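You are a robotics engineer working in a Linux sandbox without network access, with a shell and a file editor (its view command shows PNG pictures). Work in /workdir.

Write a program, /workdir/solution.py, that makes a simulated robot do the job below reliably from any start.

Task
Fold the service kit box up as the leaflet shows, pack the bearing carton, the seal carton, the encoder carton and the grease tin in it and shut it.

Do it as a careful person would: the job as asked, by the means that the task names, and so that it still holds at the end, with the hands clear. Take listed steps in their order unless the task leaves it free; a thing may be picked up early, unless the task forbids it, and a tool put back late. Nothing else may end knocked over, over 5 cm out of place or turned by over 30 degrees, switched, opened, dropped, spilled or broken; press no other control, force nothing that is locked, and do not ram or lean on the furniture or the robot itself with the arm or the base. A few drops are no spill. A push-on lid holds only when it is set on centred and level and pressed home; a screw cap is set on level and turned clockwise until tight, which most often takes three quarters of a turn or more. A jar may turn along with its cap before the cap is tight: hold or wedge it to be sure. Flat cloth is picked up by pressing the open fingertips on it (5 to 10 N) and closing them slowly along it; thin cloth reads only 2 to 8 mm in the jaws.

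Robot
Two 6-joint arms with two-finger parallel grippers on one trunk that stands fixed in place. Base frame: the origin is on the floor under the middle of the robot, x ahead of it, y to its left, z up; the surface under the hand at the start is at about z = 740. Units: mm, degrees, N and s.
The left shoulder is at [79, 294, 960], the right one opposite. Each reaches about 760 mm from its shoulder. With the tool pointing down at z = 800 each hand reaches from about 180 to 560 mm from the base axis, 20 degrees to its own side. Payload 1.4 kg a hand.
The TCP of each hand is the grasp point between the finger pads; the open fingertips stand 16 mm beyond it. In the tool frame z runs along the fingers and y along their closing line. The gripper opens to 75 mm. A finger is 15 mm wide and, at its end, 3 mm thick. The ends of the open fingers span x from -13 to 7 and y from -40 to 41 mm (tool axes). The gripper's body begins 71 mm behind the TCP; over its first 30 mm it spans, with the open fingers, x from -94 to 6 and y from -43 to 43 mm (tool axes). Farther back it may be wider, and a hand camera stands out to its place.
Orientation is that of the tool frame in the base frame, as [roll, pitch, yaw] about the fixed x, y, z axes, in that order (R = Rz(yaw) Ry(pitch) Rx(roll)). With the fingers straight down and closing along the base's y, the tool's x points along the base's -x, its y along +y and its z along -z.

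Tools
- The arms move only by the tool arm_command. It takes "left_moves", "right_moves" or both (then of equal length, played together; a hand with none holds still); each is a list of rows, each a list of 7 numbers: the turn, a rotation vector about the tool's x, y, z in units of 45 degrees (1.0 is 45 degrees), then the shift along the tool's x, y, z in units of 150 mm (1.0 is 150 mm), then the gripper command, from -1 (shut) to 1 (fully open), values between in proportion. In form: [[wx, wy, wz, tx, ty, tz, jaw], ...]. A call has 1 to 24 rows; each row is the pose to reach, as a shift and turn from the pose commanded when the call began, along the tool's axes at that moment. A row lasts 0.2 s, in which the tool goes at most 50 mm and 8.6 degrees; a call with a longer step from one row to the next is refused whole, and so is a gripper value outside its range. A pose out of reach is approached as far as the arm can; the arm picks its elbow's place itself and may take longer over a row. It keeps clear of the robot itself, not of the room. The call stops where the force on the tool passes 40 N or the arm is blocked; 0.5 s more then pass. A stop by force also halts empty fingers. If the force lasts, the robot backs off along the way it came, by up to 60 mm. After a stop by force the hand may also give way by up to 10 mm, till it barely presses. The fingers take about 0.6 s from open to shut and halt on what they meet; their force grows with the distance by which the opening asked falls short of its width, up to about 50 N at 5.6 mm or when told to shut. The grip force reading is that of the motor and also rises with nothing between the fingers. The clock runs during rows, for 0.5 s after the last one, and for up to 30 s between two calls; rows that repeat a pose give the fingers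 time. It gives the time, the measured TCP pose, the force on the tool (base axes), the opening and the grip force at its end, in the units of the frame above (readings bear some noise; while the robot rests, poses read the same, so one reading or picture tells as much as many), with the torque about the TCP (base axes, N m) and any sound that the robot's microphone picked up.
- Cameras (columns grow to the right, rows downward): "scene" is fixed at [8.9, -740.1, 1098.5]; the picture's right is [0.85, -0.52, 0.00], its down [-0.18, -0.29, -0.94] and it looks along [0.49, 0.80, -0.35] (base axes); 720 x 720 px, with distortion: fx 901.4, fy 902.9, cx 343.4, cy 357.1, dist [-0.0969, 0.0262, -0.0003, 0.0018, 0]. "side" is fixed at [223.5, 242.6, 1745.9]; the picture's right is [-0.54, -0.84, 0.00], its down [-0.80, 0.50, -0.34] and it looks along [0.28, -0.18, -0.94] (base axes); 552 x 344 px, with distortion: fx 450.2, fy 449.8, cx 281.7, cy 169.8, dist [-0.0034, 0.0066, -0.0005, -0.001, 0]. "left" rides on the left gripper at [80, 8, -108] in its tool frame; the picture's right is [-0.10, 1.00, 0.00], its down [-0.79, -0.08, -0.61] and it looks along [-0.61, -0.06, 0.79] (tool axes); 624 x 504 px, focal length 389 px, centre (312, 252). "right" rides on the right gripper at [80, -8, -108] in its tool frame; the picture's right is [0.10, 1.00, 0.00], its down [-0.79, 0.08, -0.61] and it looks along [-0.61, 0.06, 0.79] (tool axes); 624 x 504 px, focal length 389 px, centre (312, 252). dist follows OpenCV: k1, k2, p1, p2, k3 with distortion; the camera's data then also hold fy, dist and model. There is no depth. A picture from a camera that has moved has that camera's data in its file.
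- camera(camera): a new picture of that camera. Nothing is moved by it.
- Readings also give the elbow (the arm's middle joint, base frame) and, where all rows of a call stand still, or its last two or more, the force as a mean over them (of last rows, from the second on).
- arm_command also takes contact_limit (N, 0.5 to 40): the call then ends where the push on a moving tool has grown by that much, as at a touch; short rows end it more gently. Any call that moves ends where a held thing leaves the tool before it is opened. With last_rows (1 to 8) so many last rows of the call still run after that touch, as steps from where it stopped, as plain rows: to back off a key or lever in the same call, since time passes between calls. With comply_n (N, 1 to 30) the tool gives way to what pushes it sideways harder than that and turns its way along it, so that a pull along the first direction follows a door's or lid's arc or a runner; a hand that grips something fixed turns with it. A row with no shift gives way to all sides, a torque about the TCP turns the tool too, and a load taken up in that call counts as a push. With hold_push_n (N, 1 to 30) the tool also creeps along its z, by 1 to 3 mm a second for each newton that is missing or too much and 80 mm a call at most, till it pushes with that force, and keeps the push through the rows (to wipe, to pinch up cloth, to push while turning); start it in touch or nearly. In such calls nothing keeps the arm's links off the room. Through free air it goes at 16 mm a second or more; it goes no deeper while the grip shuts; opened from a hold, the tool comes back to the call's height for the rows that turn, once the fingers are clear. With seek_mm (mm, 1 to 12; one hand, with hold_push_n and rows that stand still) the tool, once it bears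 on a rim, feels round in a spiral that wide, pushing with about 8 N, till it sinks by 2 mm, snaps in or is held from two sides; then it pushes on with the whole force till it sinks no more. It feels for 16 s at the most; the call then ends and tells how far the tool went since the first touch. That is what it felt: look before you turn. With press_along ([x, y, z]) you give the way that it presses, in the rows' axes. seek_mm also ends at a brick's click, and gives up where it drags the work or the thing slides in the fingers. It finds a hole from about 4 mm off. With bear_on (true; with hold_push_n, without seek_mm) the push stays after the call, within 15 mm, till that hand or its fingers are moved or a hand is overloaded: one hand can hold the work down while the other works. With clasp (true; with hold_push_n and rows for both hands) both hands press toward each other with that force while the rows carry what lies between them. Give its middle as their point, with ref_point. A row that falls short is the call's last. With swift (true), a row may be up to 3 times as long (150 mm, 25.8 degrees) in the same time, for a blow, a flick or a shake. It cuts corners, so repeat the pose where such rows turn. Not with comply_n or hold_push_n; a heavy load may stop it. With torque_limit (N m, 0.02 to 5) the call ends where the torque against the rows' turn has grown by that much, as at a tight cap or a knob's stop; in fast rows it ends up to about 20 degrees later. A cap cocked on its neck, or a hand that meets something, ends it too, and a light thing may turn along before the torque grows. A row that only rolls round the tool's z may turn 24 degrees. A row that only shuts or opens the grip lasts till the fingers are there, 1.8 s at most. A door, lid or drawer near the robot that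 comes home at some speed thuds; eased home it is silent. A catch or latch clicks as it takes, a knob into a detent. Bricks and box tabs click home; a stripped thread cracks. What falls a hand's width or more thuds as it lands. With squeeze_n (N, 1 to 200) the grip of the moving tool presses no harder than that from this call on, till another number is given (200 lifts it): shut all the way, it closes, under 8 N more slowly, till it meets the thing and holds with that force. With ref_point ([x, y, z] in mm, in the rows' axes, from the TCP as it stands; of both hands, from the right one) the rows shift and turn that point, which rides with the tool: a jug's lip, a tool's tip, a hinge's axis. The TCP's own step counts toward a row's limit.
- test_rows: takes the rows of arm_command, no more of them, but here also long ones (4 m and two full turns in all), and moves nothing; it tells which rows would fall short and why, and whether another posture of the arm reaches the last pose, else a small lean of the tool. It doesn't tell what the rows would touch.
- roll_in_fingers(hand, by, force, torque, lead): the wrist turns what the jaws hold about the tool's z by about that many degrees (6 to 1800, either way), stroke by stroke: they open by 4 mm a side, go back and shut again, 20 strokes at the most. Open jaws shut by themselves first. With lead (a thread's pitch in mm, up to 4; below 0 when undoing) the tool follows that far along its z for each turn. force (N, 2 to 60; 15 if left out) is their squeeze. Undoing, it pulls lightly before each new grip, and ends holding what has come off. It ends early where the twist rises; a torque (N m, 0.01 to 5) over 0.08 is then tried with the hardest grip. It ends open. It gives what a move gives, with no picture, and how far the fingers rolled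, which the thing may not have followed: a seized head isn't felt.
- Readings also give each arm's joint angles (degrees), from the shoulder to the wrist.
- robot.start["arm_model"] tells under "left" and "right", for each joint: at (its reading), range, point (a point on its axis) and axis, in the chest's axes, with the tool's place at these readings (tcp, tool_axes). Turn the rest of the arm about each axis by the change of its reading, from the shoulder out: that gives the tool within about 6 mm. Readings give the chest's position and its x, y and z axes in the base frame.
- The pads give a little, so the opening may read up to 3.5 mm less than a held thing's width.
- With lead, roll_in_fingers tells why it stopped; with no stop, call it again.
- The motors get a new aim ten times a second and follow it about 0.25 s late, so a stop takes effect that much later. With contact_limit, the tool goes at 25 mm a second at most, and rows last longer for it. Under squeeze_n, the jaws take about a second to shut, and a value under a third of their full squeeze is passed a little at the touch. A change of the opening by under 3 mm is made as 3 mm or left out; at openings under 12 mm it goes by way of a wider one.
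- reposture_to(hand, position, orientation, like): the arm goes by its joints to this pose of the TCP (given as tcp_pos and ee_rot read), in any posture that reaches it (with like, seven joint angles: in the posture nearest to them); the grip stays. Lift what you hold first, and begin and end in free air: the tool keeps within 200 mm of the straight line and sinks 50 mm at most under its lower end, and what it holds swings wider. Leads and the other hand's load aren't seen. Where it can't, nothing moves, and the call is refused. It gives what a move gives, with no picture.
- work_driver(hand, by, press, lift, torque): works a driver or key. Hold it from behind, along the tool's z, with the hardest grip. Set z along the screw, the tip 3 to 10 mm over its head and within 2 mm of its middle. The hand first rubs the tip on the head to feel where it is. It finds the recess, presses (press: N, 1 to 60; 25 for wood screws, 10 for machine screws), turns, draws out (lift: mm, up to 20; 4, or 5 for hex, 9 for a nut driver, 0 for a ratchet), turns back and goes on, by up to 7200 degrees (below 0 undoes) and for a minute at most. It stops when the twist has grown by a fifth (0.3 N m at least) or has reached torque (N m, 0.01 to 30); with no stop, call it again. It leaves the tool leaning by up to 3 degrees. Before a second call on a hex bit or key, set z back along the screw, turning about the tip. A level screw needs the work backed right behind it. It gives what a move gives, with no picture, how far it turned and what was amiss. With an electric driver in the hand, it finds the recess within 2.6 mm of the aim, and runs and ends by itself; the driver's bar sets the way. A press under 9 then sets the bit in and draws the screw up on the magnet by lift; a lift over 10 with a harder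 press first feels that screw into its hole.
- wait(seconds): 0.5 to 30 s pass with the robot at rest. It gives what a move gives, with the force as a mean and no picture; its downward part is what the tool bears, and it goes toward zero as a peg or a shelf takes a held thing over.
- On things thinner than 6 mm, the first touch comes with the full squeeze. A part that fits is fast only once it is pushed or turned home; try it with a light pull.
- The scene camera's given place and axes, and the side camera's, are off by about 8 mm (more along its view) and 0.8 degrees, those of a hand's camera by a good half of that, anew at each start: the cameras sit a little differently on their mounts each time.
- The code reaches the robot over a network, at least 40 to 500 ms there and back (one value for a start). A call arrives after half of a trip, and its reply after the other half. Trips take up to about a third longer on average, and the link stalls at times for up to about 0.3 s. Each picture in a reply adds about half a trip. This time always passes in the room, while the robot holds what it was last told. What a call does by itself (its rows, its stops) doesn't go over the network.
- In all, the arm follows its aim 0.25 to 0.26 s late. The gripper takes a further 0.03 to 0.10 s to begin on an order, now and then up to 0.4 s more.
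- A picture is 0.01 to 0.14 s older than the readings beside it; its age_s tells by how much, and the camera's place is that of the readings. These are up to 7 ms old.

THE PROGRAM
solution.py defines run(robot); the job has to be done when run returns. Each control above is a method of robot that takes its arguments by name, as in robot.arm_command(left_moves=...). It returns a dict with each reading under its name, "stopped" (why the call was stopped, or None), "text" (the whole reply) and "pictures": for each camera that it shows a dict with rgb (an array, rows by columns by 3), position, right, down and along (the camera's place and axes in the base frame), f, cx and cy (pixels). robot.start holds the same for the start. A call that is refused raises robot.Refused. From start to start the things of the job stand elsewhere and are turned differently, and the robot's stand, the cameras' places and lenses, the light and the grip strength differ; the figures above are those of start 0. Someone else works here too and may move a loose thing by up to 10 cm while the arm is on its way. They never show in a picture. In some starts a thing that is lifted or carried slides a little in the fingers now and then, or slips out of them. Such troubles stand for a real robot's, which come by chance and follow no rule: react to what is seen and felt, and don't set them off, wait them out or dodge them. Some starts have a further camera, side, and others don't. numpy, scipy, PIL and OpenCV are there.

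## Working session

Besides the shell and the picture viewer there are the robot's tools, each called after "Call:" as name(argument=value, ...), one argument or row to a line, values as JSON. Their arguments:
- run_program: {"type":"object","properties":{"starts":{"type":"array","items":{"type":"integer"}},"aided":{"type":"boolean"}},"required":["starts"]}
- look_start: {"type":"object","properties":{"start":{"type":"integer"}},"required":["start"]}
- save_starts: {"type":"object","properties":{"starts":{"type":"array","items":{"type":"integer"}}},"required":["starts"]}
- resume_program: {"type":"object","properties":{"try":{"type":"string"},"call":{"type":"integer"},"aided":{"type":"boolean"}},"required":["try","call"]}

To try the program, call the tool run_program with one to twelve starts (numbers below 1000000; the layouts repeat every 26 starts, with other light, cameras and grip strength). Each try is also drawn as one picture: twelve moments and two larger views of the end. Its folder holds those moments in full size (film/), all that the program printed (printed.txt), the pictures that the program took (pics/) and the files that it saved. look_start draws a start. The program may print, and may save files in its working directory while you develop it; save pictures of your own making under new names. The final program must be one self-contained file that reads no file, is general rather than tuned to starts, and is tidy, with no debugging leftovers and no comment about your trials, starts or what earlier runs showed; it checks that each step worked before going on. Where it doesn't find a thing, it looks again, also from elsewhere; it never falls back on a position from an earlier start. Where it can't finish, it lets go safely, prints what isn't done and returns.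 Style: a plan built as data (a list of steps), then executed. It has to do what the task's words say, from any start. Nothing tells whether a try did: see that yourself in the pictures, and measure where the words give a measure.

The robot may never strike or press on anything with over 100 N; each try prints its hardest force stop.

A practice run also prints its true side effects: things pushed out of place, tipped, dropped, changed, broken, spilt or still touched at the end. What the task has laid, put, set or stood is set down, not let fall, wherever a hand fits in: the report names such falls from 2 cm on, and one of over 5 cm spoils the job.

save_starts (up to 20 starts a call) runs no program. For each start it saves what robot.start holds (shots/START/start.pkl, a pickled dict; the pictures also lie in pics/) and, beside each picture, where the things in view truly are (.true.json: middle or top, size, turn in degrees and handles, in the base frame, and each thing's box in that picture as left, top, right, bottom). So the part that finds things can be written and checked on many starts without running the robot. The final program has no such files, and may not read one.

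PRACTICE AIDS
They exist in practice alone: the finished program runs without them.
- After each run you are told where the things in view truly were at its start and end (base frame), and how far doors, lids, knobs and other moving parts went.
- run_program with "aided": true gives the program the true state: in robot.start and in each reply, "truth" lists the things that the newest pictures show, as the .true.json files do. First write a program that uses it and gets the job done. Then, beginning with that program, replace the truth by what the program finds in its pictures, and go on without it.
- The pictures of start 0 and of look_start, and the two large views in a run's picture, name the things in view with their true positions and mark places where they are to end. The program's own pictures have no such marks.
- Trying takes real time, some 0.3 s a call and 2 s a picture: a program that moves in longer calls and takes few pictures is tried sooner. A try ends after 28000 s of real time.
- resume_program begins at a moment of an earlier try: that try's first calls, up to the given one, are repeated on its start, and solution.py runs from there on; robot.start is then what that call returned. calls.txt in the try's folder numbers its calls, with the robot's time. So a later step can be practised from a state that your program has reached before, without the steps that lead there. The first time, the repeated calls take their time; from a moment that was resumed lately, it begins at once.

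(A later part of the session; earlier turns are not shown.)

```bash
cd /workdir; for s in 17 1 6 16; do echo "== $s"; bash dev/br.sh 093_start$s; done; cat dev/p7c_hem.py
```

```text
== 17
16 pinch side-  (R,(0,-1,15),1.7) -> 15 23 31 @376,-72,-0  t=105
57 fold side-  (R,(0,-1,30),0.8) -> 59 66 73 76 {107 awkward pinch side+ 3.6 to [330. -80.] -15.0} @334,-78,-15  t=207
119 pinch side+  (R,(-55,1,0),0.9) -> 5 16 25 35 @330,-74,-15  t=278
172 fold side+  (R,(-55,1,0),0.7) -> 65 75 @330,-73,-15  t=316
197 pinch top  (R,(-14,1,-10),1.0) -> 7(-3) {221 ! stopped in row 3 (right hand): the held thing left the tool; the commanded pose is now th} 10(-4) 14(-3) 17(-3) 19 @328,-78,-16  t=410
264 pinch top  (R,(-14,1,-10),1.0) -> 22 22 25 {305 awkward twist front ear- 20.0 to [ 355. -120.] 0.0} @355,-121,-1  t=506
318 twist front ear-  (R,((-1,0),16,0),1.8),(L,(-45,(160.0)),0.2) -> 88/76 @357,-119,-2  t=542
336 twist front ear+  (R,((1,15),8,0),2.0),(L,(0,(160.0)),0.4) -> 90(+3)/75 {353 awkward twist back ear- 4.6 to [355. 0.] -15.0} @365,-0,-16  t=633
368 twist back ear-  (L,((-1,0),8,0),1.9),(R,(45,(-160.0)),0.5) -> 89(-4)/76 96(-6)/76(-4) @370,2,-16 be-=96(-6) t=690
394 twist back ear+  (L,((1,0),16,0),2.4),(R,(45,(-160.0)),0.5) -> 78/72 {411 HELPED back ear-} 88/75 @356,-5,-6  t=767
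422 hoist front  (R,(15,1,8),4.4),(L,(-15,45),1.5) -> 27/42(+4) @357,-3,-5  t=834
440 roll inner  (R,(-40,1,-20),4.5),(L,(-15,45),1.5) -> LOST@494 {494 HELPED side-} {494 HELPED side+} {494 HELPED front ear-} {494 HELPED front ear+} {494 HELPED front} {494 HELPED top} {494 HELPED inner} {494 TROUBLE roll inner the box does not look as it should} @359,-5,-5 s-=14(+76) s+=14(+76) fe-=61(+29) fe+=61(+29) fr=101(-11) to=43(+37) in=2(+98) t=926
500 roll inner  (R,(-40,1,8),2.5),(L,(-45,45),1.2) -> LOST@542 {542 HELPED side-} {542 HELPED side+} {542 HELPED front ear-} {542 HELPED front ear+} {542 HELPED front} {542 HELPED top} {542 HELPED inner} {542 TROUBLE roll inner the box does not look as it should} @356,-7,-5 s-=17(+73) s+=17(+73) fe-=54(+36) fe+=54(+36) fr=102(-12) to=47(+33) t=1002
548 roll inner  (R,(-40,1,-8),2.9),(L,(-15,45),1.1) -> {569 ! stopped in row 1 (right hand): the held thing left the tool; the commanded pose is now th} LOST@588 {588 HELPED side-} {588 HELPED side+} {588 HELPED front ear-} {588 HELPED front ear+} {588 HELPED front} {588 HELPED top} {588 HELPED inner} {588 TROUBLE roll inner the box does not look as it should} {594 LEFT ['roll inner']} @355,-6,-5 s-=19(+71) s+=19(+71) fe-=50(+40) fe+=50(+40) fr=103(-13) to=51(+29) t=1076
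== 1
16 pinch side-  (R,(-55,1,-10),1.7) -> {27 ! stopped in row 3 (right hand): the held thing left the tool; the commanded pose is now the} 12 25 37 @361,-53,16  t=104
57 fold side-  (L,(0,1,15),1.0) -> 66 74 77 {96 awkward pinch side+ 3.1 to [ 330. -120.] 0.0} @333,-116,2  t=189
109 pinch side+  (R,(-55,1,0),1.0) -> 8 17 22 34 @329,-113,1  t=264
164 fold side+  (R,(-28,1,0),1.0) -> 52 64 72 {209 ! stopped in row 4 (right hand): the force on the tool passed its limit at 40 N (the readin} 72 @318,-110,0  t=330
212 fold side+  (R,(-55,1,-10),1.0) -> 77 @315,-109,0  t=350
226 pinch top  (R,(-14,1,0),0.6) -> 4(+3) {245 ! stopped in row 4 (right hand): the force on the tool passed its limit at 40 N (the readin} {245 TROUBLE pinch top stopped in row 4 (right hand): the force on the tool passed its limit at } @314,-111,0  t=370
251 pinch top  (R,(-14,1,0),0.6) -> 9(+4) {265 HELPED inner} 11 13 15 18 @316,-113,-0  t=463
313 pinch top  (R,(-14,1,0),0.6) -> 21 @316,-113,-0  t=482
328 twist front ear-  (R,((-1,-15),16,25),3.5),(L,(-45,(160.0)),0.6) -> 89/78 @314,-114,-1  t=513
343 twist front ear+  (R,((1,15),8,0),2.0),(L,(0,(160.0)),0.3) -> 89/77 {359 awkward twist back ear- 5.3 to [380. 0.] -15.0} @378,-3,-14  t=596
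372 twist back ear-  (L,((-1,0),8,0),1.7),(R,(45,(-160.0)),0.5) -> 88(-3)/78 95/78 @378,-1,-15 in=10(-5) t=655
398 twist back ear+  (L,((1,15),16,0),2.1),(R,(45,(-160.0)),0.9) -> 87/77 94(-5)/77 @374,0,-12 be+=94(-5) in=10(-5) t=719
425 hoist front  (R,(0,1,-8),3.5),(L,(-15,45),1.7) -> 27/37(+9) {442 HELPED top} {442 HELPED inner} @374,-3,-13 be+=94(-5) to=37(+9) in=12(-8) t=785
443 roll inner  (R,(-40,1,-20),3.4),(L,(-15,20),2.8) -> {472 ! stopped in row 2 (right hand): the held thing left the tool; the commanded pose is now th} {484 HELPED side+} {484 HELPED front} {484 HELPED top} {484 HELPED inner} @373,-2,-13 s+=77(+7) fr=52(+37) to=38(+42) in=61(+39) t=863
484 roll inner  (R,(-40,1,-20),3.4),(L,(-15,20),2.3) -> {531 HELPED side+} {531 HELPED front} {531 HELPED top} {531 HELPED inner} @370,-1,-12 s+=77(+7) fr=53(+36) to=32(+48) in=69(+31) t=943
531 roll inner  (R,(-40,1,-20),3.4),(L,(-15,20),2.3) -> {551 ! stopped in row 3 (right hand): the held thing left the tool; the commanded pose is now th} {562 ! stopped in row 1 (right hand): the force on the tool passed its limit at 40 N (the readin} {562 TROUBLE roll inner stopped in row 1 (right hand): the force on the tool passed its limit at} {568 LEFT ['roll inner']} @369,1,-12  t=982
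== 6
16 pinch side+  (L,(-55,1,0),0.8) -> 4 14 22 {67 ! stopped in row 2 (left hand): the force on the tool passed its limit at 40 N (the readings} 23 28 @402,-36,205  t=143
83 pinch side+  (L,(-55,1,0),0.8) -> 30 30 @409,-35,204  t=183
111 fold side+  (L,(-55,1,15),0.4) -> 60 66 74 77 {161 awkward pinch side- 3.1 to [355. 0.] 210.0} @361,2,209  t=292
175 pinch side-  (L,(-55,-1,0),0.8) -> {185 ! left hand out of reach, approached as far as the arm can: row 1 (row 1: the arm can't tak} {186 ! stopped in row 3 (left hand): the force on the tool passed its limit at 46 N (the reading} 0 {198 ! left hand out of reach, approached as far as the arm can: row 1 (row 1: the arm can't tak} {199 ! stopped in row 3 (left hand): the force on the tool passed its limit at 48 N (the reading} 0(+26) {204 HELPED side-} 0 0 0 @337,-10,214  t=396
243 pinch side-  (L,(-55,-1,0),0.6) -> 0 0 {278 ! left hand out of reach, approached as far as the arm can: row 1 (row 1: the arm can't tak} {279 ! stopped in row 3 (left hand): the force on the tool passed its limit at 44 N (the reading} 0 {291 ! left hand out of reach, approached as far as the arm can: row 1 (row 1: the arm can't tak} {292 ! stopped in row 3 (left hand): the force on the tool passed its limit at 48 N (the reading} 0(+23) {297 HELPED side-} 7 @318,-26,219  t=493
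310 pinch side-  (L,(-55,-1,0),0.5) -> 22 32 @316,-31,220  t=533
338 fold side-  (L,(0,-1,0),0.8) -> 65 73 78 {376 awkward pinch top 20.0 to [330. 0.] 180.0} @329,-2,183  t=621
390 pinch top  (L,(14,-1,0),0.5) -> 1 11 14 20 {448 ! stopped in row 5 (left hand): the force on the tool passed its limit at 40 N (the reading} {448 TROUBLE pinch top stopped in row 5 (left hand): the force on the tool passed its limit at 4} @328,1,183  t=698
454 pinch top  (L,(14,-1,0),0.5) -> 23 @328,1,183  t=731
468 twist front ear+  (L,((-1,-15),8,25),3.2),(R,(-45,(160.0)),0.9) -> 89/77 @330,2,183  t=764
483 twist front ear-  (L,((1,15),0,0),2.3),(R,(45,(160.0)),0.2) -> 89/78 @331,2,183  t=801
499 twist back ear+  (R,((-1,0),16,25),2.3),(L,-45,(-160.0)),0.6) -> 88(-3)/76 95/77 @332,-2,184  t=860
524 twist back ear-  (R,((1,15),0,0),2.2),(L,(45,(-110.0)),0.6) -> 89(-3)/77 {541 awkward hoist front 8.4 to [355. -40.] 180.0} @352,-37,180  t=944
554 hoist front  (L,(-15,-1,8),4.2),(R,(15,45),2.0) -> 25/45(+4) @352,-37,180  t=974
571 roll inner  (L,(40,-1,-20),3.4),(R,(15,45),1.8) -> {618 HELPED front} {618 HELPED top} {618 HELPED inner} @351,-38,179 fr=52(+28) to=45(+33) in=62(+38) t=1063
618 roll inner  (L,(40,-1,-20),3.3),(R,(15,45),1.9) -> {648 ! stopped in row 1 (left hand): the held thing left the tool; the commanded pose is now the} {656 LEFT []} @353,-35,179  t=1137
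== 16
16 pinch side-  (L,(55,1,15),1.6) -> 0 18 29 33 @438,-98,16  t=134
68 fold side-  (L,(55,1,30),1.2) -> 62 72 77 {105 awkward pinch side+ 20.0 to [380. -80.] -30.0} @381,-81,-30  t=233
117 pinch side+  (R,(-55,1,0),0.7) -> 7 20 31 @382,-78,-30  t=294
156 fold side+  (R,(-55,1,0),0.6) -> {164 ! stopped in row 2 (right hand): the force on the tool passed its limit at 40 N (the readin} 30 {175 ! stopped in row 4 (right hand): the held thing left the tool; the commanded pose is now th} 55 67 75(+4) {205 awkward pinch top 20.0 to [380. -80.] -30.0} @382,-80,-30  t=409
219 pinch top  (R,(-14,1,0),0.7) -> 7 12 13 15 16 @375,-76,-31  t=516
286 pinch top  (R,(-14,1,-10),0.9) -> 19 22 {314 awkward twist front ear- 20.0 to [380. -80.] 15.0} @381,-82,15  t=612
327 twist front ear-  (R,((-1,0),8,0),1.5),(L,(0,(160.0)),0.2) -> 90/77 @381,-84,15  t=647
344 twist front ear+  (R,((1,15),16,0),1.9),(L,(0,(160.0)),0.5) -> 90/75 {361 awkward twist back ear- 20.0 to [355. -80.] -15.0} @352,-81,-15  t=745
376 twist back ear-  (L,((-1,0),8,25),2.0),(R,(45,(-160.0)),0.6) -> 89(-4)/77 96/77(-4) @353,-78,-14  t=808
403 twist back ear+  (L,((1,15),16,0),2.5),(R,(45,(-160.0)),0.8) -> 89(-4)/76 95(-7)/76 {430 HELPED back ear+} {431 awkward hoist front 20.0 to [430. -80.] 0.0} @429,-74,0  t=933
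446 hoist front  (R,(-15,1,32),3.2),(L,(15,20),2.1) -> 21/43(+7) {466 HELPED top} @428,-71,0 to=43(+7) in=5(-5) t=974
467 roll inner  (R,(-40,1,-8),3.3),(L,(-15,20),3.3) -> {504 ! stopped in row 5 (right hand): the force on the tool passed its limit at 58 N (the readin} {504 TROUBLE roll inner stopped in row 5 (right hand): the force on the tool passed its limit at} @429,-70,0  t=1015
510 roll inner  (R,(-40,1,-8),3.3),(L,(-15,20),2.8) -> {514 HELPED front} {514 HELPED inner} {514 TROUBLE roll inner the box is not where it was} {520 awkward roll inner 20.0 to [405. -80.] 0.0} @406,-84,-0  t=1146
533 roll inner  (R,(-40,1,-8),3.1),(L,(-15,20),2.8) -> {560 ! stopped in row 1 (right hand): the held thing left the tool; the commanded pose is now th} {571 LEFT []} @409,-87,0  t=1206


# ----------------------------------------------------- the rolled front wall
# Its state is the front wall's angle and the curl: the sum of the two creases of its top.
# The first of these is the softer one and bends first.

FRONT_PANELS = ("front", "top", "inner", "side+", "side-", "front ear+", "front ear-")


def curled(box, wall, curl):
    top = min(0.83 * curl, 88)
    return box.folded({"front": wall, "top": top, "inner": curl - top})


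class FrontStep(Step):
    """The helping hand holds the floor down behind the working one."""

    def helpers(self, job, box):
        spots = [(u, v, np.clip(800 / (HALF_V - v) + 4, 12, 25)) for u, v in product((-45, -15, 15, 45), (-5, 20, 45))]
        return pin_ways(box, spots, 14 * box.axes[:, 1])

    def mismatch(self, worker, helper):
        return (helper.detail[1] / 45) ** 2 + ((helper.detail[0] - worker.detail.stance[0]) / 50) ** 2


class Hoist(FrontStep):
    """Take the inner wall by its faces, curl it over, and draw the front wall up by it."""

    @staticmethod
    def path(box, crease):
        def goal(wall, curl):
            point = curled(box, wall, curl).on("inner", crease.stance[0], -ROLL_V - 30)
            return Goal(point, crease.axes(np.clip(wall + curl - 90, -58, 18)), 0)

        first = box.angles["front"], box.angles["top"] + box.angles["inner"]
        return [goal(*shape) for shape in (first, (10, 60), (8, 80), (5, 108), (25, 90), (45, 66), (62, 50), (45, 47), (30, 46))]

    def done(self, job):
        angles = job.box.angles
        return angles["front"] > self.least and angles["top"] + angles["inner"] > 33

    def outcome(self, box):
        return curled(box, self.angle, 46)

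    def workers(self, job, box):
        ways = []
        for hand, crease, cost in stances(box, "front", (-15, 0, 15), (-20, -8, 8, 20, 32)):
            path = self.path(box, crease)
            goals = [drawn_back(path[0], 60), drawn_back(path[0], 0), path[3], path[6], drawn_back(path[-1], 45)]
            ways.append(Way(hand, goals, cost, crease))
        return ways

    def act(self, job, worker, helper):
        hand, down = worker.hand, pin(job, helper)
        job.approach(worker)
        path = self.path(job.box, worker.detail.on(job.box))
        shift = job.aim(hand, drawn_back(path[0], 35))
        job.move(hand, drawn_back(path[0], 0).shifted(shift), step=20)
        job.move(hand, path[0].shifted(shift), hold=3, squeeze_n=40)
        for part in (path[1:4], path[3:4], path[4:7], path[6:7]):
            shift = shift + 0.8 * np.clip(braced(job, hand, part, shift, down), -20, 20)
            job.note("", hand, worker.detail)
        job.move(hand, *path[7:], *(drawn_back(path[-1], by) for by in (0, 0, 45)))
        job.look(hand, folds={"front": (0, 50), "top": (20, 60)})
        unpin(job, helper.hand, down)


class Roll(FrontStep):
    """Stand the front wall up, roll its inner wall in over the ears, and press the tabs home."""
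    LEAN = -25.0
    # The hand's roll, the outer fingertip's height, the opening, and how hard the hand pushes inward and down.
    CLOSING = ((-66, 34, 66, 9, 0), (-54, 31, 61, 7, 2), (-43, 30, 57, 5, 4), (-30, 29, 51, 4, 7), (-16, 28, 45, 4, 8),
               (-4, 27, 37, 5, 7), (0, 23, 28, 6, 7), (0, 20, 18, 6, 7), (0, 17, 5, 6, 7))

    @staticmethod
    def raising(box, crease):
        """The outer fingertip stands the front wall up, while the inner one passes over the inner wall."""
        path = []
        for wall in [*np.linspace(np.clip(box.angles["front"], 22, 60), 78, 5), 85, 88]:
            normal, lever = crease.ray(wall + 90), np.interp(wall, (85, 88), (46, 37))
            point = crease.point + lever * crease.ray(wall) - 1.5 * normal
            path.append(Goal(point, crease.axes(-61 - wall / 12), OPEN, crease.outer_tip(OPEN), 0.13 * (wall - 22) * normal))
        return [path[0].slack().shifted(40 * crease.out)] + path

    def closing(self, crease):
        """The outer fingertip backs the front wall. The hand rolls about it and the jaws close,
        so that the inner fingertip bears on the inner wall's face and takes it round and down over the ears."""
        path = []
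        for roll, high, width, inward, press in self.CLOSING:
            outer, axes = crease.point + high * EZ + CARD / 2 * crease.out, crease.axes(roll)
            span = axes @ (crease.inner_tip(width) - crease.outer_tip(width))
            path.append(Goal(outer, axes, width, crease.outer_tip(width), -inward * crease.out - press * EZ, np.cross(span, -press * EZ) / 1000))
        return path

    def latching(self, box, crease, jaw, press=0.0):
        """The hand leans over till its body bears on the wall's top."""
        axes, tips, heel = Crease(box, "front", *crease.stance[:2], self.LEAN).axes(0), vec(-5, 0, TIP), vec(-94, 0, -71)
        lever = axes @ (heel - tips)
        return Goal(crease.point + (WALL + 3 - lever[2]) * EZ - 3.5 * crease.out, axes, jaw, tips,
                    -press * EZ, np.cross(lever, -press * EZ) / 1000)

    def touched(self):
        return FRONT_PANELS

    def outcome(self, box):
        return box.folded({**dict.fromkeys(FRONT_PANELS, 90), "top": 80, "inner": 100})

    def workers(self, job, box):
        ways = []
        for camera, lean, hand in product((1, -1), (-20, -8, 8, 20, 32), HANDS):
            crease = Crease(box, "front", -40 * camera, camera, lean)
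            up, close = self.raising(box, crease), self.closing(crease)
            goals = [up[0].shifted(20 * EZ + 15 * crease.out), up[1], up[-2], close[0], close[4], close[-1],
                     self.latching(box, crease, 10, 30), wall_grip(crease, self.outcome(box), 40).shifted(60 * EZ)]
            ways.append(Way(hand, goals, abs(lean) / 60, crease))
        return ways

    def act(self, job, worker, helper):
        hand, down = worker.hand, pin(job, helper)
        job.approach(worker)
        box, crease = job.box, worker.detail.on(job.box)
        start, *path = self.raising(box, crease)
        shift = job.aim(hand, start)
        for goal in path:
            shift = shift + 0.6 * braced(job, hand, [goal], shift, down, step=20)
            job.note("", hand, crease)
        job.ck()
        turn = 0.0
        job.body.sounds.clear()
        for goal in self.closing(crease):
            for _ in range(3):
                told = goal.shifted(shift, axes=rot(crease.axis, turn) @ goal.axes)
                job.follow({hand: [told], helper.hand: [bracing(down, goal.force)]}, step=15, squeeze_n=35)
                miss, lag = job.miss(hand, goal), turn_of(goal.axes @ job.arms[hand].pose()[1].T) @ crease.axis
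                shift, turn = np.clip(shift + 0.5 * miss, -30, 30), np.clip(turn + 0.6 * lag, -14, 14)
                job.note("w%.0f" % goal.jaw, hand, crease)
                if np.radians(lag) * goal.jaw - miss[2] < 5:
                    break
        job.ck()
        leant = self.latching(box, crease, 14).shifted(shift + 6 * EZ)
        job.follow({hand: [goal.slack(jaw=14).shifted(shift), leant], helper.hand: [down]})
        job.note("leant", hand, crease)
        job.move(hand, replace(leant, jaw=0), hold=5, squeeze_n=9)
        for press in (10, 20, 26, 30, 34):
            if job.body.sounds.count("click") > 1:
                break
            job.move(hand, self.latching(box, crease, 0, press).shifted(shift * LEVEL), hold=2)
            job.note("p%d" % press, hand, crease)
        free = self.latching(box, crease, 40).shifted(shift)
        job.move(hand, replace(free, jaw=0), free, free, worker.goals[-1])
        unpin(job, helper.hand, down)
        for name in FRONT_PANELS:
            job.belief.assume([FOLD[name]], self.outcome(box).angles[name], 3.0)
        job.look(hand, "scene")
```

```bash
cd /workdir; cat dev/dbg.py dev/x3.py; cat dev/tr.sh
```

```text
# ---- development aids
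import pickle, os, glob
class Spy:
    """Wraps the robot: counts calls, keeps the truth, logs."""
    def __init__(s, robot):
        s.r=robot; s.start=robot.start; s.Refused=robot.Refused; s.n=0; s.T={}; s.log=[]; s.take(robot.start); s.f=open('trace.txt','w')
    def take(s, r):
        new={t['name'].replace('service kit box','').strip():t for t in r.get('truth') or []}
        s.T.update(new)
        if '' in s.T:
            b=s.T['']; R=rot(EZ,b['yaw']); loc=lambda p:(np.array(p)-b['centre'])@R
            for child,parent,k,sg,h in (('lid','back wall',1,1,81.6),('wall top','front wall',1,-1,81.6)):
                if child in new and parent not in new:
                    p=loc(new[child]['pivot']); s.T[parent]={'now':math.degrees(math.atan2(p[2],sg*p[k]-h))}
    def __getattr__(s, name):
        def call(**kw):
            r=getattr(s.r,name)(**kw); s.n+=1; s.take(r)
            s.log.append((s.n,name,{k:v for k,v in r.items() if k!='pictures'},{c:{k:v for k,v in p.items() if k!='rgb'} for c,p in (r.get('pictures') or {}).items()}))
            for x in r['text'].split('\n'):
                if 'reach' in x or 'heard' in x or 'leant' in x or x.startswith('stopped'): s.say('   !',x[:150])
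            return r
        return call
    def say(s,*a):
        print(s.n,*a,file=s.f); s.f.flush()
    def ang(s,*names): return '/'.join('%.0f'%s.T[x]['now'] if x in s.T else '?' for x in names)
    def box(s):
        t=s.T['']; return vec(t['centre'][0],t['centre'][1],743),t['yaw']
    def angles(s):
        if '' not in s.T: return ''
        t=s.T['']; return ' '.join(f"{''.join(w[0] for w in k.split())}={v['now']:.0f}" for k,v in s.T.items() if 'now' in v and abs(v['now'])>1.5)+" @%.0f,%.0f,%.0f"%(*t['centre'][:2],t['yaw'])
    def dump(s): pickle.dump(s.log,open('log.pkl','wb'))


TRUE={'side-':'left side','side+':'right side','front ear-':'left front ear','front ear+':'right front ear','back ear-':'left back ear','back ear+':'right back ear','front':'front wall','top':'wall top','inner':'inner wall','back':'back wall','lid':'lid','wing-':'left lid wing','wing+':'right lid wing','flap':'lid flap'}
SHORT={n:''.join(w[0] for w in n.split())+(n[-1] if n[-1] in '+-' else n[1]) for n in TRUE}
import time,copy
HELP=True
def defl(a): return '%.0fmm %.0f°'%(np.linalg.norm(a.commanded[0]-a.read_tcp),np.linalg.norm(turn_of(a.commanded[1].T@a.read_axes)))
def plain(v):
    if isinstance(v,(Goal,Block)): return ('$',type(v).__name__,dict(v.__dict__))
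    return {k:plain(x) for k,x in v.items()} if isinstance(v,dict) else copy.deepcopy(v)
def unplain(v):
    if isinstance(v,tuple) and len(v)==3 and isinstance(v[0],str) and v[0]=='$': return globals()[v[1]](**v[2])
    return {k:unplain(x) for k,x in v.items()} if isinstance(v,dict) else copy.deepcopy(v)
def state(j): return plain({'arms':{h:a.__dict__ for h,a in j.arms.items()},'belief':{k:v for k,v in j.belief.__dict__.items() if k!='body'},'job':{k:v for k,v in j.__dict__.items() if k not in('body','arms','belief','spy','t0','plan_')}})
def set_state(j,d):
    d=unplain(d); j.__dict__.update(d['job']); j.belief.__dict__.update(d['belief'])
    for h,a in j.arms.items(): a.__dict__.update(d['arms'][h])
class Aided(Job):
    def __init__(s,spy):
        if not {'left','right'}<=set(spy.start.get('pictures') or {}): spy.start=pickle.load(open('/workdir/shots/17/start.pkl','rb'))
        super().__init__(spy); s.spy=spy; s.t0=time.time()
    def compare(s):
        T=s.spy.T; b=s.box
        if '' not in T: return 'box %.0f,%.0f,%.1f '%(*b.centre,b.yaw)+' '.join('%s=%.0f'%(SHORT[n],b.angles[n]) for n in TRUE if b.angles[n]>1.5)
        t=T['']; out='box %.0f,%.0f,%.0f d(%.0f,%.0f,%.1f) '%(*b.centre,b.yaw,*(b.centre-t['centre'][:2]),wrap(2*(b.yaw-t['yaw']))/2)
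        for n in TRUE:
            v=T.get(TRUE[n],{'now':0})['now']
            if max(v,b.angles[n])>1.5: out+='%s=%.0f%s '%(SHORT[n],v,'(%+.0f)'%(b.angles[n]-v) if abs(b.angles[n]-v)>2.5 else '')
        return out
    def survey(s):
        views=super().survey(); T=s.spy.T
        s.spy.say('survey',s.compare(),'edge',s.edge,[agreement(v,s.box) for v in views],[(n[0],None if b is None else (b.centre-T[n]['centre'] if n in T else b.centre)[:2].round().tolist()) for n,b in s.things.items()],{h:a.error.round(1).tolist() for h,a in s.arms.items()},'t=%.0f/%.0f'%(s.body.reply['time'],time.time()-s.t0)); s.ck()
    def look(s,*cams,**kw):
        d,n,t=state(s),s.spy.n,time.process_time(); tips={h:(a.at()-s.box.at(0,0))@s.box.axes for h,a in s.arms.items()}; views=None
        try:
            views=super().look(*cams,**kw); return views
        finally:
            pickle.dump((d,cams,kw,dict(s.spy.T),s.spy.n),open(f'look_{n}.pkl','wb'))
            jump=[((s.arms[h].at()-s.box.at(0,0))@s.box.axes-tips[h]).round().astype(int).tolist() for h in cams if h in HANDS]
            s.spy.say('look',''.join(c[0] for c in cams),','.join(SHORT[n] for n in kw.get('folds') or {}),jump,'LOST' if views is None else [agreement(v,s.box) for v in views],s.compare(),'t=%.0f/%.0f/%.1f'%(s.body.reply['time'],time.time()-s.t0,time.process_time()-t))
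            if HELP and '' in s.spy.T:
                for n in TRUE:
                    v=s.spy.T.get(TRUE[n],{'now':0})['now']
                    if abs(v-s.box.angles[n])>6: s.belief.assume([FOLD[n]],v,1.0); s.spy.say('HELPED',n)
    def note(s,tag,*a):
        if len(a)==2 and isinstance(a[1],Crease):
            h,c=a; m=s.arms[h]; o=s.arms[other(h)]; R=m.pose()[1]; f=lambda off:'(%.0f,%.0f)'%((m.at(off)-c.point)@c.out,(m.at(off)-c.point)@c.up)
            s.spy.say('  ',tag,'out',f(c.outer_tip(m.width)),'in',f(c.inner_tip(m.width)),'ph%.0f'%math.degrees(math.atan2(R[:,2]@c.out,-R[:,2]@c.up)),'w%.0f S%.0f'%(m.width,m.grip),m.load.round().astype(int).tolist(),defl(m),'|',o.load.round().astype(int).tolist(),s.spy.angles())
        else: s.spy.say(tag,*a)
    def ck(s): pickle.dump((state(s),s.spy.T),open(f'ck_{s.spy.n}.pkl','wb')); s.spy.say('CHECKPOINT',s.spy.n)
    def back(s,run,n):
        d,s.spy.T=pickle.load(open(glob.glob(f'/workdir/runs/{run}*')[0]+f'/ck_{n}.pkl','rb')); set_state(s,d); s.spy.n=n
def from_step(job,name,count=99):
    global ATTEMPTS, effort
    ATTEMPTS=1; keep=effort; effort=lambda *a:(0,None); plan=make_plan(job); effort=keep
    job.spy.say('LEFT',[str(s) for s in carry_out(job,plan[[str(s) for s in plan].index(name):][:count])])
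#!/bin/bash
# short trace: only deviations; usage tr.sh run [from] [to]
f=/workdir/runs/$1/trace.txt
awk -v a=${2:-0} -v b=${3:-99999} '$1>=a && $1<=b' $f | sed -E 's/np.float64//g; s/ t=[0-9]+\/[0-9]+\/[0-9.]+$//' | cut -c1-${W:-230}
```

```bash
cd /workdir; W=220 bash dev/tr.sh 093_start17 440 495
```

```text
440 CHECKPOINT 440
440 == roll inner [('right', (-40, 1, -20), 4.5), ('left', '(-15, 45)', 1.5)]
442 look l  [[0, 2, 0]] [(162, 0)] box 357,-5,-5 d(-8,4,0.6) s-=76 s+=75 fe-=88 fe+=89(+3) be-=96 be+=88 fr=27 to=42(+4) 
445 look r  [[-2, -1, -1]] [(189, 11)] box 359,-5,-5 d(-6,4,0.5) s-=76 s+=75 fe-=88 fe+=89(+3) be-=96 be+=88 fr=27 to=42(+4) 
449     out (43,19) in (10,87) ph-64 w75 S0 [-3, 2, 1] 10mm 3° | [0, 1, 24] lbe=96 ls=76 lfe=88 fw=27 wt=43 rfe=89 rs=75 rbe=88 @365,-9,-6
450     out (36,28) in (5,96) ph-66 w75 S0 [1, -2, -2] 15mm 3° | [-1, 1, 22] lbe=96 ls=76 lfe=88 fw=39 wt=42 rfe=89 rs=75 rbe=88 @365,-9,-6
451     out (27,36) in (-1,106) ph-67 w75 S0 [3, -4, -5] 19mm 3° | [1, 3, 23] lbe=96 ls=76 lfe=88 fw=53 wt=42 rfe=89 rs=75 rbe=88 @365,-9,-6
452     out (19,42) in (-8,112) ph-68 w75 S0 [3, -4, -5] 23mm 4° | [1, 4, 22] lbe=96 ls=76 lfe=88 fw=66 wt=42 rfe=89 rs=75 rbe=88 @365,-9,-6
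453     out (4,57) in (-19,128) ph-72 w75 S0 [3, -5, -3] 13mm 3° | [-1, 5, 20] lbe=96 ls=76 lfe=88 fw=84 wt=42 rfe=89 rs=75 rbe=88 @365,-9,-6
454     out (-1,57) in (-22,129) ph-73 w75 S0 [-2, -3, 3] 7mm 2° | [1, 5, 21] lbe=96 ls=76 lfe=95 fw=88 wt=42 rfe=96 rs=75 rbe=88 @365,-9,-6
455     out (-6,56) in (-22,129) ph-77 w75 S0 [-4, 0, 7] 13mm 4° | [2, 6, 23] lbe=96 ls=76 lfe=106 fw=94 wt=42 rfe=106 rs=75 rbe=88 @365,-9,-6
455 CHECKPOINT 455
456    w66 out (-7,56) in (-22,120) ph-78 w66 S0 [-1, -3, 10] 27mm 6° | [1, 7, 22] lbe=96 ls=76 lfe=109 fw=94 wt=43 rfe=108 rs=75 rbe=88 @365,-9,-6
457    w66 out (-8,54) in (-26,117) ph-75 w66 S0 [-2, -2, 11] 34mm 9° | [0, 6, 21] lbe=96 ls=74 lfe=114 fw=96 wt=46 rfe=114 rs=74 rbe=88 @365,-9,-6
458    w66 out (-8,55) in (-31,116) ph-71 w66 S0 [0, -1, 10] 36mm 9° | [1, 7, 21] lbe=96 ls=74 lfe=115 fw=96 wt=46 rfe=115 rs=74 rbe=88 @365,-9,-6
459    w61 out (-13,54) in (-47,104) ph-57 w61 S0 [2, -3, 14] 53mm 12° | [0, 2, 21] lbe=96 ls=71 lfe=129 fw=100 wt=53 rfe=136 rs=73 rbe=88 @365,-9,-6
460    w61 out (-14,53) in (-48,104) ph-57 w61 S0 [4, -2, 14] 53mm 13° | [0, 4, 22] lbe=96 ls=69 lfe=129 fw=100 wt=53 rfe=138 rs=72 rbe=88 @365,-9,-6
461    w61 out (-15,53) in (-48,104) ph-57 w61 S0 [3, -2, 14] 54mm 13° | [0, 4, 21] lbe=96 ls=69 lfe=132 fw=101 wt=53 rfe=139 rs=72 rbe=88 @365,-9,-6
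462    w57 out (-19,51) in (-59,92) ph-46 w57 S0 [3, -1, 17] 68mm 15° | [-3, 3, 21] lbe=96 ls=68 lfe=145 fw=105 wt=58 rfe=150 rs=69 rbe=88 @365,-9,-6
463    w57 out (-20,51) in (-60,92) ph-46 w57 S0 [5, -2, 16] 69mm 15° | [-1, 4, 22] lbe=96 ls=67 lfe=145 fw=106 wt=58 rfe=148 rs=68 rbe=88 @365,-9,-6
464    w57 out (-20,51) in (-60,91) ph-46 w57 S0 [3, 0, 19] 69mm 15° | [-2, 3, 21] lbe=96 ls=65 lfe=145 fw=107 wt=58 rfe=147 rs=66 rbe=88 @365,-9,-6
465    w51 out (-24,48) in (-67,75) ph-33 w51 S0 [1, 0, 24] 81mm 17° | [-1, 3, 21] lbe=96 ls=62 lfe=152 fw=110 wt=66 rfe=152 rs=62 rbe=88 @365,-9,-6
466    w51 out (-24,47) in (-68,74) ph-33 w51 S0 [4, 0, 23] 81mm 16° | [1, 2, 21] lbe=96 ls=60 lfe=153 fw=112 wt=65 rfe=152 rs=60 rbe=88 @365,-9,-6
467    w51 out (-26,46) in (-69,73) ph-33 w51 S0 [3, 1, 21] 81mm 17° | [1, 2, 20] lbe=96 ls=57 lfe=153 fw=114 wt=66 rfe=153 rs=57 rbe=88 @365,-9,-6
468    w45 out (-30,43) in (-73,57) ph-19 w45 S0 [1, 1, 27] 83mm 16° | [0, 2, 20] lbe=96 ls=53 lfe=158 fw=118 wt=73 rfe=159 rs=52 rbe=88 @365,-9,-6
469    w45 out (-32,42) in (-75,56) ph-20 w46 S0 [0, 0, 25] 84mm 16° | [0, 3, 21] lbe=96 ls=50 lfe=160 fw=121 wt=73 rfe=161 rs=50 rbe=88 @365,-9,-6
470    w45 out (-33,41) in (-76,55) ph-19 w45 S0 [2, 3, 24] 83mm 16° | [1, 2, 20] lbe=96 ls=46 lfe=160 fw=123 wt=73 rfe=160 rs=46 rbe=88 @365,-9,-6
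471    w37 out (-36,40) in (-71,45) ph-10 w35 S0 [4, -4, 23] 78mm 15° | [-3, 5, 20] lbe=96 ls=43 lfe=157 fw=124 wt=75 rfe=156 rs=43 rbe=88 @365,-9,-6
472    w37 out (-36,40) in (-70,44) ph-10 w35 S0 [3, -2, 23] 78mm 15° | [-2, 5, 20] lbe=96 ls=42 lfe=154 fw=124 wt=75 rfe=154 rs=42 rbe=88 @365,-9,-6
473    w37 out (-36,40) in (-70,44) ph-10 w35 S0 [4, -1, 23] 78mm 15° | [-2, 5, 20] lbe=96 ls=41 lfe=154 fw=125 wt=74 rfe=154 rs=41 rbe=88 @365,-9,-6
474    w28 out (-38,38) in (-66,39) ph-5 w28 S0 [4, 0, 24] 76mm 13° | [-1, 4, 20] lbe=96 ls=39 lfe=157 fw=127 wt=76 rfe=157 rs=39 rbe=88 @365,-9,-6
475    w28 out (-39,37) in (-67,38) ph-5 w28 S0 [4, 2, 24] 76mm 13° | [-2, 4, 21] lbe=96 ls=36 lfe=155 fw=129 wt=73 rfe=155 rs=36 rbe=88 @365,-9,-6
476    w28 out (-40,36) in (-68,37) ph-5 w28 S0 [3, 2, 23] 76mm 13° | [-1, 5, 21] lbe=96 ls=33 lfe=154 fw=130 wt=72 rfe=154 rs=33 rbe=88 @365,-9,-6
477    w18 out (-41,35) in (-58,36) ph-4 w17 S0 [3, 4, 22] 76mm 12° | [-1, 4, 20] lbe=96 ls=29 lfe=155 fw=132 wt=72 rfe=155 rs=29 rbe=88 @365,-9,-6
478    w18 out (-41,34) in (-58,35) ph-4 w17 S0 [4, 4, 23] 76mm 12° | [-1, 6, 20] lbe=96 ls=28 lfe=155 fw=132 wt=72 rfe=155 rs=28 rbe=88 @365,-9,-6
479    w18 out (-42,33) in (-59,34) ph-5 w17 S0 [3, 4, 22] 76mm 12° | [-1, 4, 20] lbe=96 ls=25 lfe=155 fw=133 wt=72 rfe=155 rs=25 rbe=88 @365,-9,-6
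480    w5 out (-44,29) in (-49,29) ph-5 w5 S0 [3, 3, 23] 74mm 12° | [-2, 4, 21] lbe=96 ls=18 lfe=157 fw=137 wt=72 iw=-2 rfe=157 rs=18 rbe=88 @365,-9,-6
481    w5 out (-45,28) in (-50,29) ph-5 w5 S0 [3, 4, 21] 74mm 13° | [0, 4, 21] lbe=96 ls=15 lfe=154 fw=138 wt=72 rfe=154 rs=15 rbe=88 @365,-9,-6
482    w5 out (-45,27) in (-50,27) ph-5 w5 S0 [3, 4, 21] 73mm 13° | [-2, 4, 21] lbe=96 ls=11 lfe=144 fw=140 wt=72 rfe=144 rs=11 rbe=88 @365,-9,-6
482 CHECKPOINT 482
483    leant out (-44,30) in (-57,34) ph-20 w13 S0 [1, 7, 15] 88mm 19° | [0, 2, 22] lbe=96 ls=9 lfe=142 fw=139 wt=67 rfe=142 rs=9 rbe=88 @365,-9,-6
485    p10 out (-41,29) in (-41,29) ph-18 w0 S44 [4, 10, 13] 86mm 20° | [0, 0, 22] lbe=96 ls=10 lfe=142 fw=138 wt=70 rfe=142 rs=10 rbe=88 @364,-10,-6
486    p20 out (-41,28) in (-41,28) ph-19 w0 S43 [5, 8, 19] 103mm 23° | [0, 1, 22] lbe=96 ls=9 lfe=143 fw=140 wt=71 rfe=143 rs=9 rbe=88 @364,-10,-6
487    p26 out (-42,26) in (-42,26) ph-21 w0 S43 [7, 8, 23] 113mm 25° | [-1, 1, 22] lbe=96 ls=6 lfe=143 fw=141 wt=71 iw=-2 rfe=143 rs=7 rbe=88 @364,-10,-6
488    p30 out (-43,25) in (-43,25) ph-22 w0 S43 [8, 8, 25] 120mm 26° | [0, 1, 22] lbe=96 ls=4 lfe=143 fw=142 wt=70 iw=-2 rfe=143 rs=4 rbe=88 @364,-10,-6
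489    p34 out (-43,22) in (-43,22) ph-22 w0 S43 [11, 9, 26] 125mm 27° | [0, 1, 22] lbe=96 lfe=94 fw=142 wt=68 iw=-2 rfe=94 rbe=88 @364,-10,-6
494 look rs  [[0, 0, 0]] LOST box 359,-5,-5 d(-5,5,0.5) s-=14(+76) s+=14(+76) fe-=61(+29) fe+=61(+29) be-=96 be+=88 fr=101(-11) to=43(+37) in=2(+98) 
494 HELPED side-
494 HELPED side+
494 HELPED front ear-
494 HELPED front ear+
494 HELPED front
494 HELPED top
494 HELPED inner
494 TROUBLE roll inner the box does not look as it should
```

View /workdir/runs/093_start17/film.png

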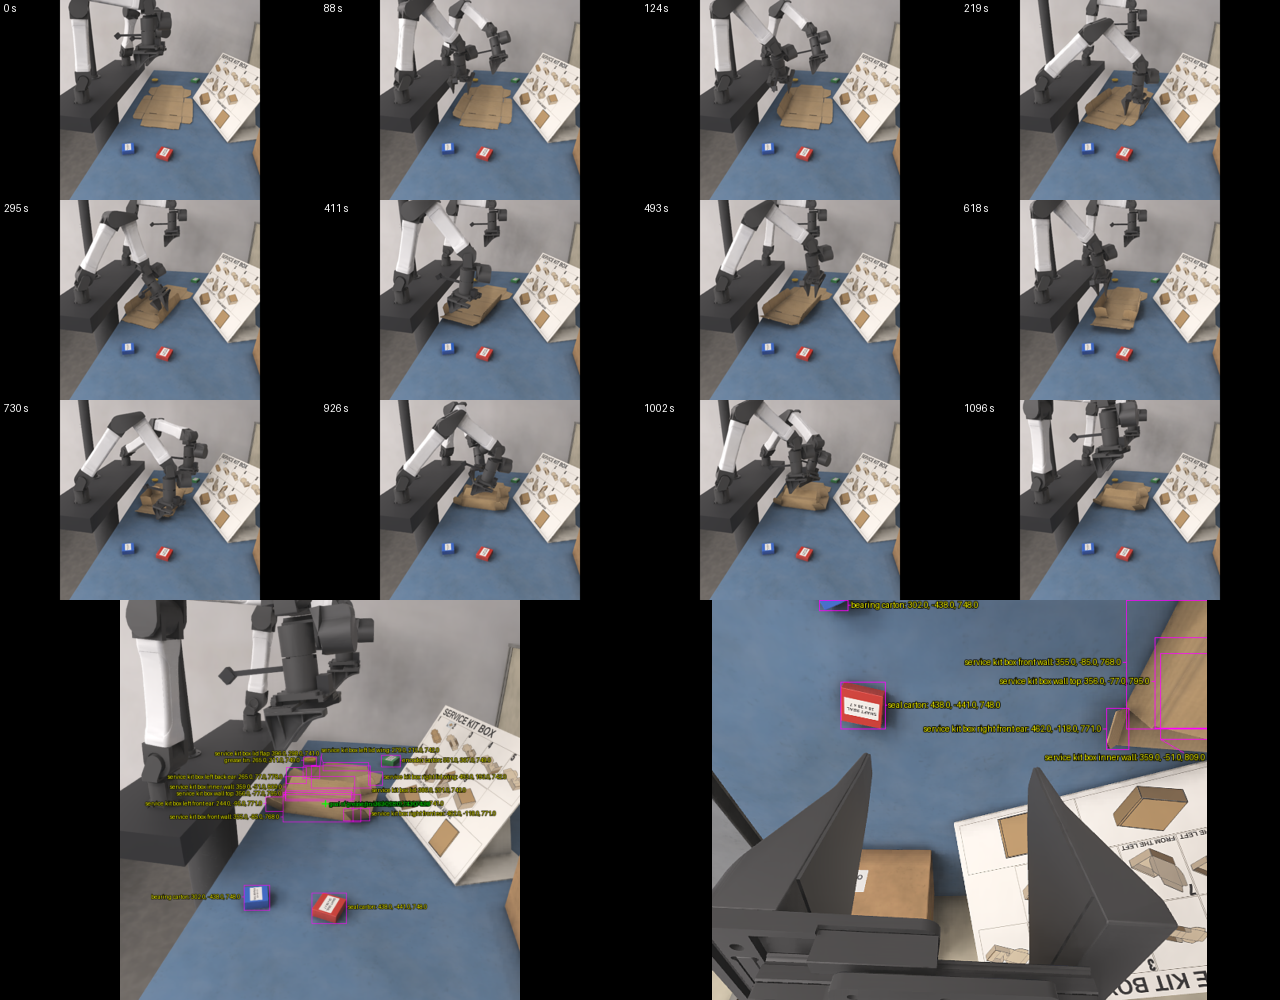

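```bash
cd /workdir; W=200 bash dev/tr.sh 093_start1 443 484 | sed -E 's/lbe=[0-9]+ //; s/rbe=[0-9]+ //' | grep -v HELPED
```

```text
443 CHECKPOINT 443
443 == roll inner [('right', (-40, 1, -20), 3.4), ('left', '(-15, 20)', 2.8)]
445 look l  [[1, 1, 0]] [(54, 8)] box 373,-4,-13 d(-3,-4,0.5) s-=78 s+=77 fe-=88 fe+=89(+3) be-=95 be+=94(-5) fr=27 to=37 in=12 
448 look r  [[0, -2, -1]] [(106, 3)] box 373,-2,-12 d(-3,-2,0.6) s-=78 s+=77 fe-=88 fe+=89(+3) be-=95 be+=94(-5) fr=27 to=37 in=12 
451     out (43,18) in (9,85) ph-63 w75 S0 [2, -2, 0] 4mm 1° | [1, 2, 16] lfe=88 ls=78 fw=27 wt=40 iw=12 rfe=89 rs=77 @376,-1,-13
452     out (36,28) in (4,96) ph-65 w75 S0 [2, -2, -4] 9mm 2° | [0, 2, 15] lfe=88 ls=78 fw=40 wt=37 iw=12 rfe=89 rs=77 @376,-1,-13
453     out (28,36) in (-2,105) ph-66 w75 S0 [0, -1, -4] 14mm 3° | [-1, 3, 17] lfe=88 ls=78 fw=54 wt=37 iw=12 rfe=89 rs=77 @376,-1,-13
454     out (19,42) in (-10,111) ph-67 w75 S0 [4, -4, -7] 17mm 4° | [-1, 4, 15] lfe=88 ls=78 fw=66 wt=37 iw=12 rfe=89 rs=77 @376,-1,-13
455     out (8,46) in (-19,116) ph-69 w75 S0 [-1, -3, -2] 16mm 4° | [-1, 4, 15] lfe=88 ls=78 fw=82 wt=37 iw=12 rfe=89 rs=77 @376,-1,-13
456     out (4,46) in (-23,117) ph-69 w75 S0 [2, -5, 1] 14mm 4° | [0, 5, 16] lfe=90 ls=78 fw=86 wt=36 iw=12 rfe=90 rs=77 @376,-1,-13
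457     out (2,41) in (-24,111) ph-69 w75 S0 [-3, -1, 2] 10mm 3° | [1, 6, 15] lfe=93 ls=78 fw=89 wt=34 iw=12 rfe=94 rs=77 @376,-1,-13
457 CHECKPOINT 457
458    w66 out (0,39) in (-24,101) ph-69 w66 S1 [-1, -5, 1] 8mm 2° | [0, 6, 16] lfe=99 ls=78 fw=92 wt=33 iw=12 rfe=98 rs=78 @376,-1,-13
459    w66 out (0,38) in (-25,99) ph-68 w66 S1 [-5, -2, 2] 8mm 3° | [1, 6, 15] lfe=99 ls=78 fw=92 wt=33 iw=12 rfe=99 rs=78 @376,-1,-13
460    w66 out (0,38) in (-26,99) ph-67 w66 S0 [-3, -4, 3] 8mm 3° | [1, 7, 17] lfe=99 ls=78 fw=92 wt=33 iw=12 rfe=99 rs=78 @376,-1,-13
461    w61 out (0,30) in (-34,79) ph-55 w60 S1 [0, -5, 2] 9mm 3° | [-1, 5, 16] lfe=98 ls=78 fw=92 wt=34 iw=20 rfe=98 rs=78 @376,-1,-13
462    w57 out (3,28) in (-40,67) ph-42 w58 S1 [-3, -4, 5] 15mm 4° | [1, 4, 15] lfe=102 ls=81 fw=92 wt=48 iw=24 rfe=103 rs=80 @376,-1,-13
463    w51 out (3,33) in (-41,58) ph-30 w50 S1 [-2, -3, 8] 29mm 6° | [0, 4, 15] lfe=103 ls=82 fw=92 wt=48 iw=37 rfe=104 rs=82 @376,-1,-13
464    w45 out (1,40) in (-41,53) ph-17 w44 S0 [-2, -6, 13] 41mm 7° | [0, 4, 15] lfe=102 ls=83 fw=92 wt=48 iw=44 rfe=104 rs=83 @376,-1,-13
465    w45 out (2,39) in (-40,51) ph-17 w44 S0 [-1, -6, 16] 45mm 7° | [0, 3, 15] lfe=102 ls=83 fw=92 wt=47 iw=48 rfe=103 rs=83 @376,-1,-13
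466    w45 out (3,37) in (-40,48) ph-16 w44 S0 [-3, -7, 17] 49mm 7° | [0, 3, 16] lfe=101 ls=83 fw=92 wt=44 iw=55 rfe=102 rs=84 @376,-1,-13
467    w37 out (1,40) in (-36,42) ph-5 w37 S0 [-2, -8, 17] 54mm 7° | [1, 2, 15] lfe=97 ls=84 fw=91 wt=31 iw=82 rfe=98 rs=84 @376,-1,-13
468    w37 out (2,21) in (-36,23) ph-4 w37 S4 [-5, -5, 13] 40mm 6° | [1, 3, 14] lfe=93 ls=85 fw=91 wt=46 iw=91 rfe=93 rs=85 @376,-1,-13
469    w28 out (1,21) in (-29,20) ph-0 w30 S16 [-1, -4, 13] 41mm 6° | [1, 2, 14] lfe=92 ls=86 fw=90 wt=45 iw=102 rfe=92 rs=86 @376,-1,-13
470    w18 out (2,21) in (-22,20) ph1 w24 S25 [-1, -3, 14] 42mm 7° | [2, 4, 13] lfe=90 ls=86 fw=89 wt=48 iw=108 rfe=90 rs=86 @376,-1,-13
471    w5 out (3,20) in (-13,20) ph-1 w16 S22 [4, 0, 12] 43mm 6° | [2, 4, 13] lfe=90 ls=87 fw=90 wt=52 iw=114 rfe=90 rs=87 @376,0,-12
471 CHECKPOINT 471
472    ! stopped in row 2 (right hand): the held thing left the tool; the commanded pose is now the measured one
473    leant out (4,25) in (-10,25) ph-0 w14 S2 [-10, 0, 12] 36mm 3° | [4, -4, 10] lfe=90 ls=88 fw=89 wt=66 iw=105 rfe=90 rs=88 @376,1,-12
475    p10 out (3,25) in (-8,25) ph0 w11 S7 [-2, 4, 14] 34mm 3° | [5, -3, 11] lfe=90 ls=88 fw=90 wt=67 iw=108 rfe=90 rs=88 @376,1,-12
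476    p20 out (4,23) in (-7,23) ph0 w11 S7 [-5, 4, 21] 54mm 6° | [4, -5, 12] lfe=90 ls=88 fw=90 wt=69 iw=106 rfe=90 rs=88 @376,1,-12
477    p26 out (5,21) in (-6,22) ph0 w11 S7 [-5, 4, 27] 66mm 8° | [4, -4, 11] lfe=90 ls=88 fw=90 wt=70 iw=105 rfe=90 rs=88 @376,1,-12
478    p30 out (6,18) in (-5,18) ph1 w11 S7 [-4, 5, 29] 71mm 8° | [4, -4, 10] lfe=90 ls=88 fw=90 wt=70 iw=105 rfe=90 rs=88 @376,1,-12
479    p34 out (7,18) in (-5,18) ph1 w11 S7 [-6, 4, 32] 80mm 9° | [4, -3, 10] lfe=90 ls=88 fw=90 wt=70 iw=105 rfe=90 rs=88 @376,1,-12
484 look rs  [[-1, 0, 0]] [(22, 72), (269, 10), (315, 71)] box 373,-2,-13 d(-3,-3,0.4) s-=78 s+=77(+7) fe-=87(+3) fe+=87(+3) be-=95 be+=94(-4) fr=52(+37) to=38(+42) in=61(+39) 
484 == roll inner [('right', (-40, 1, -20), 3.4), ('left', '(-15, 20)', 2.3)]
```

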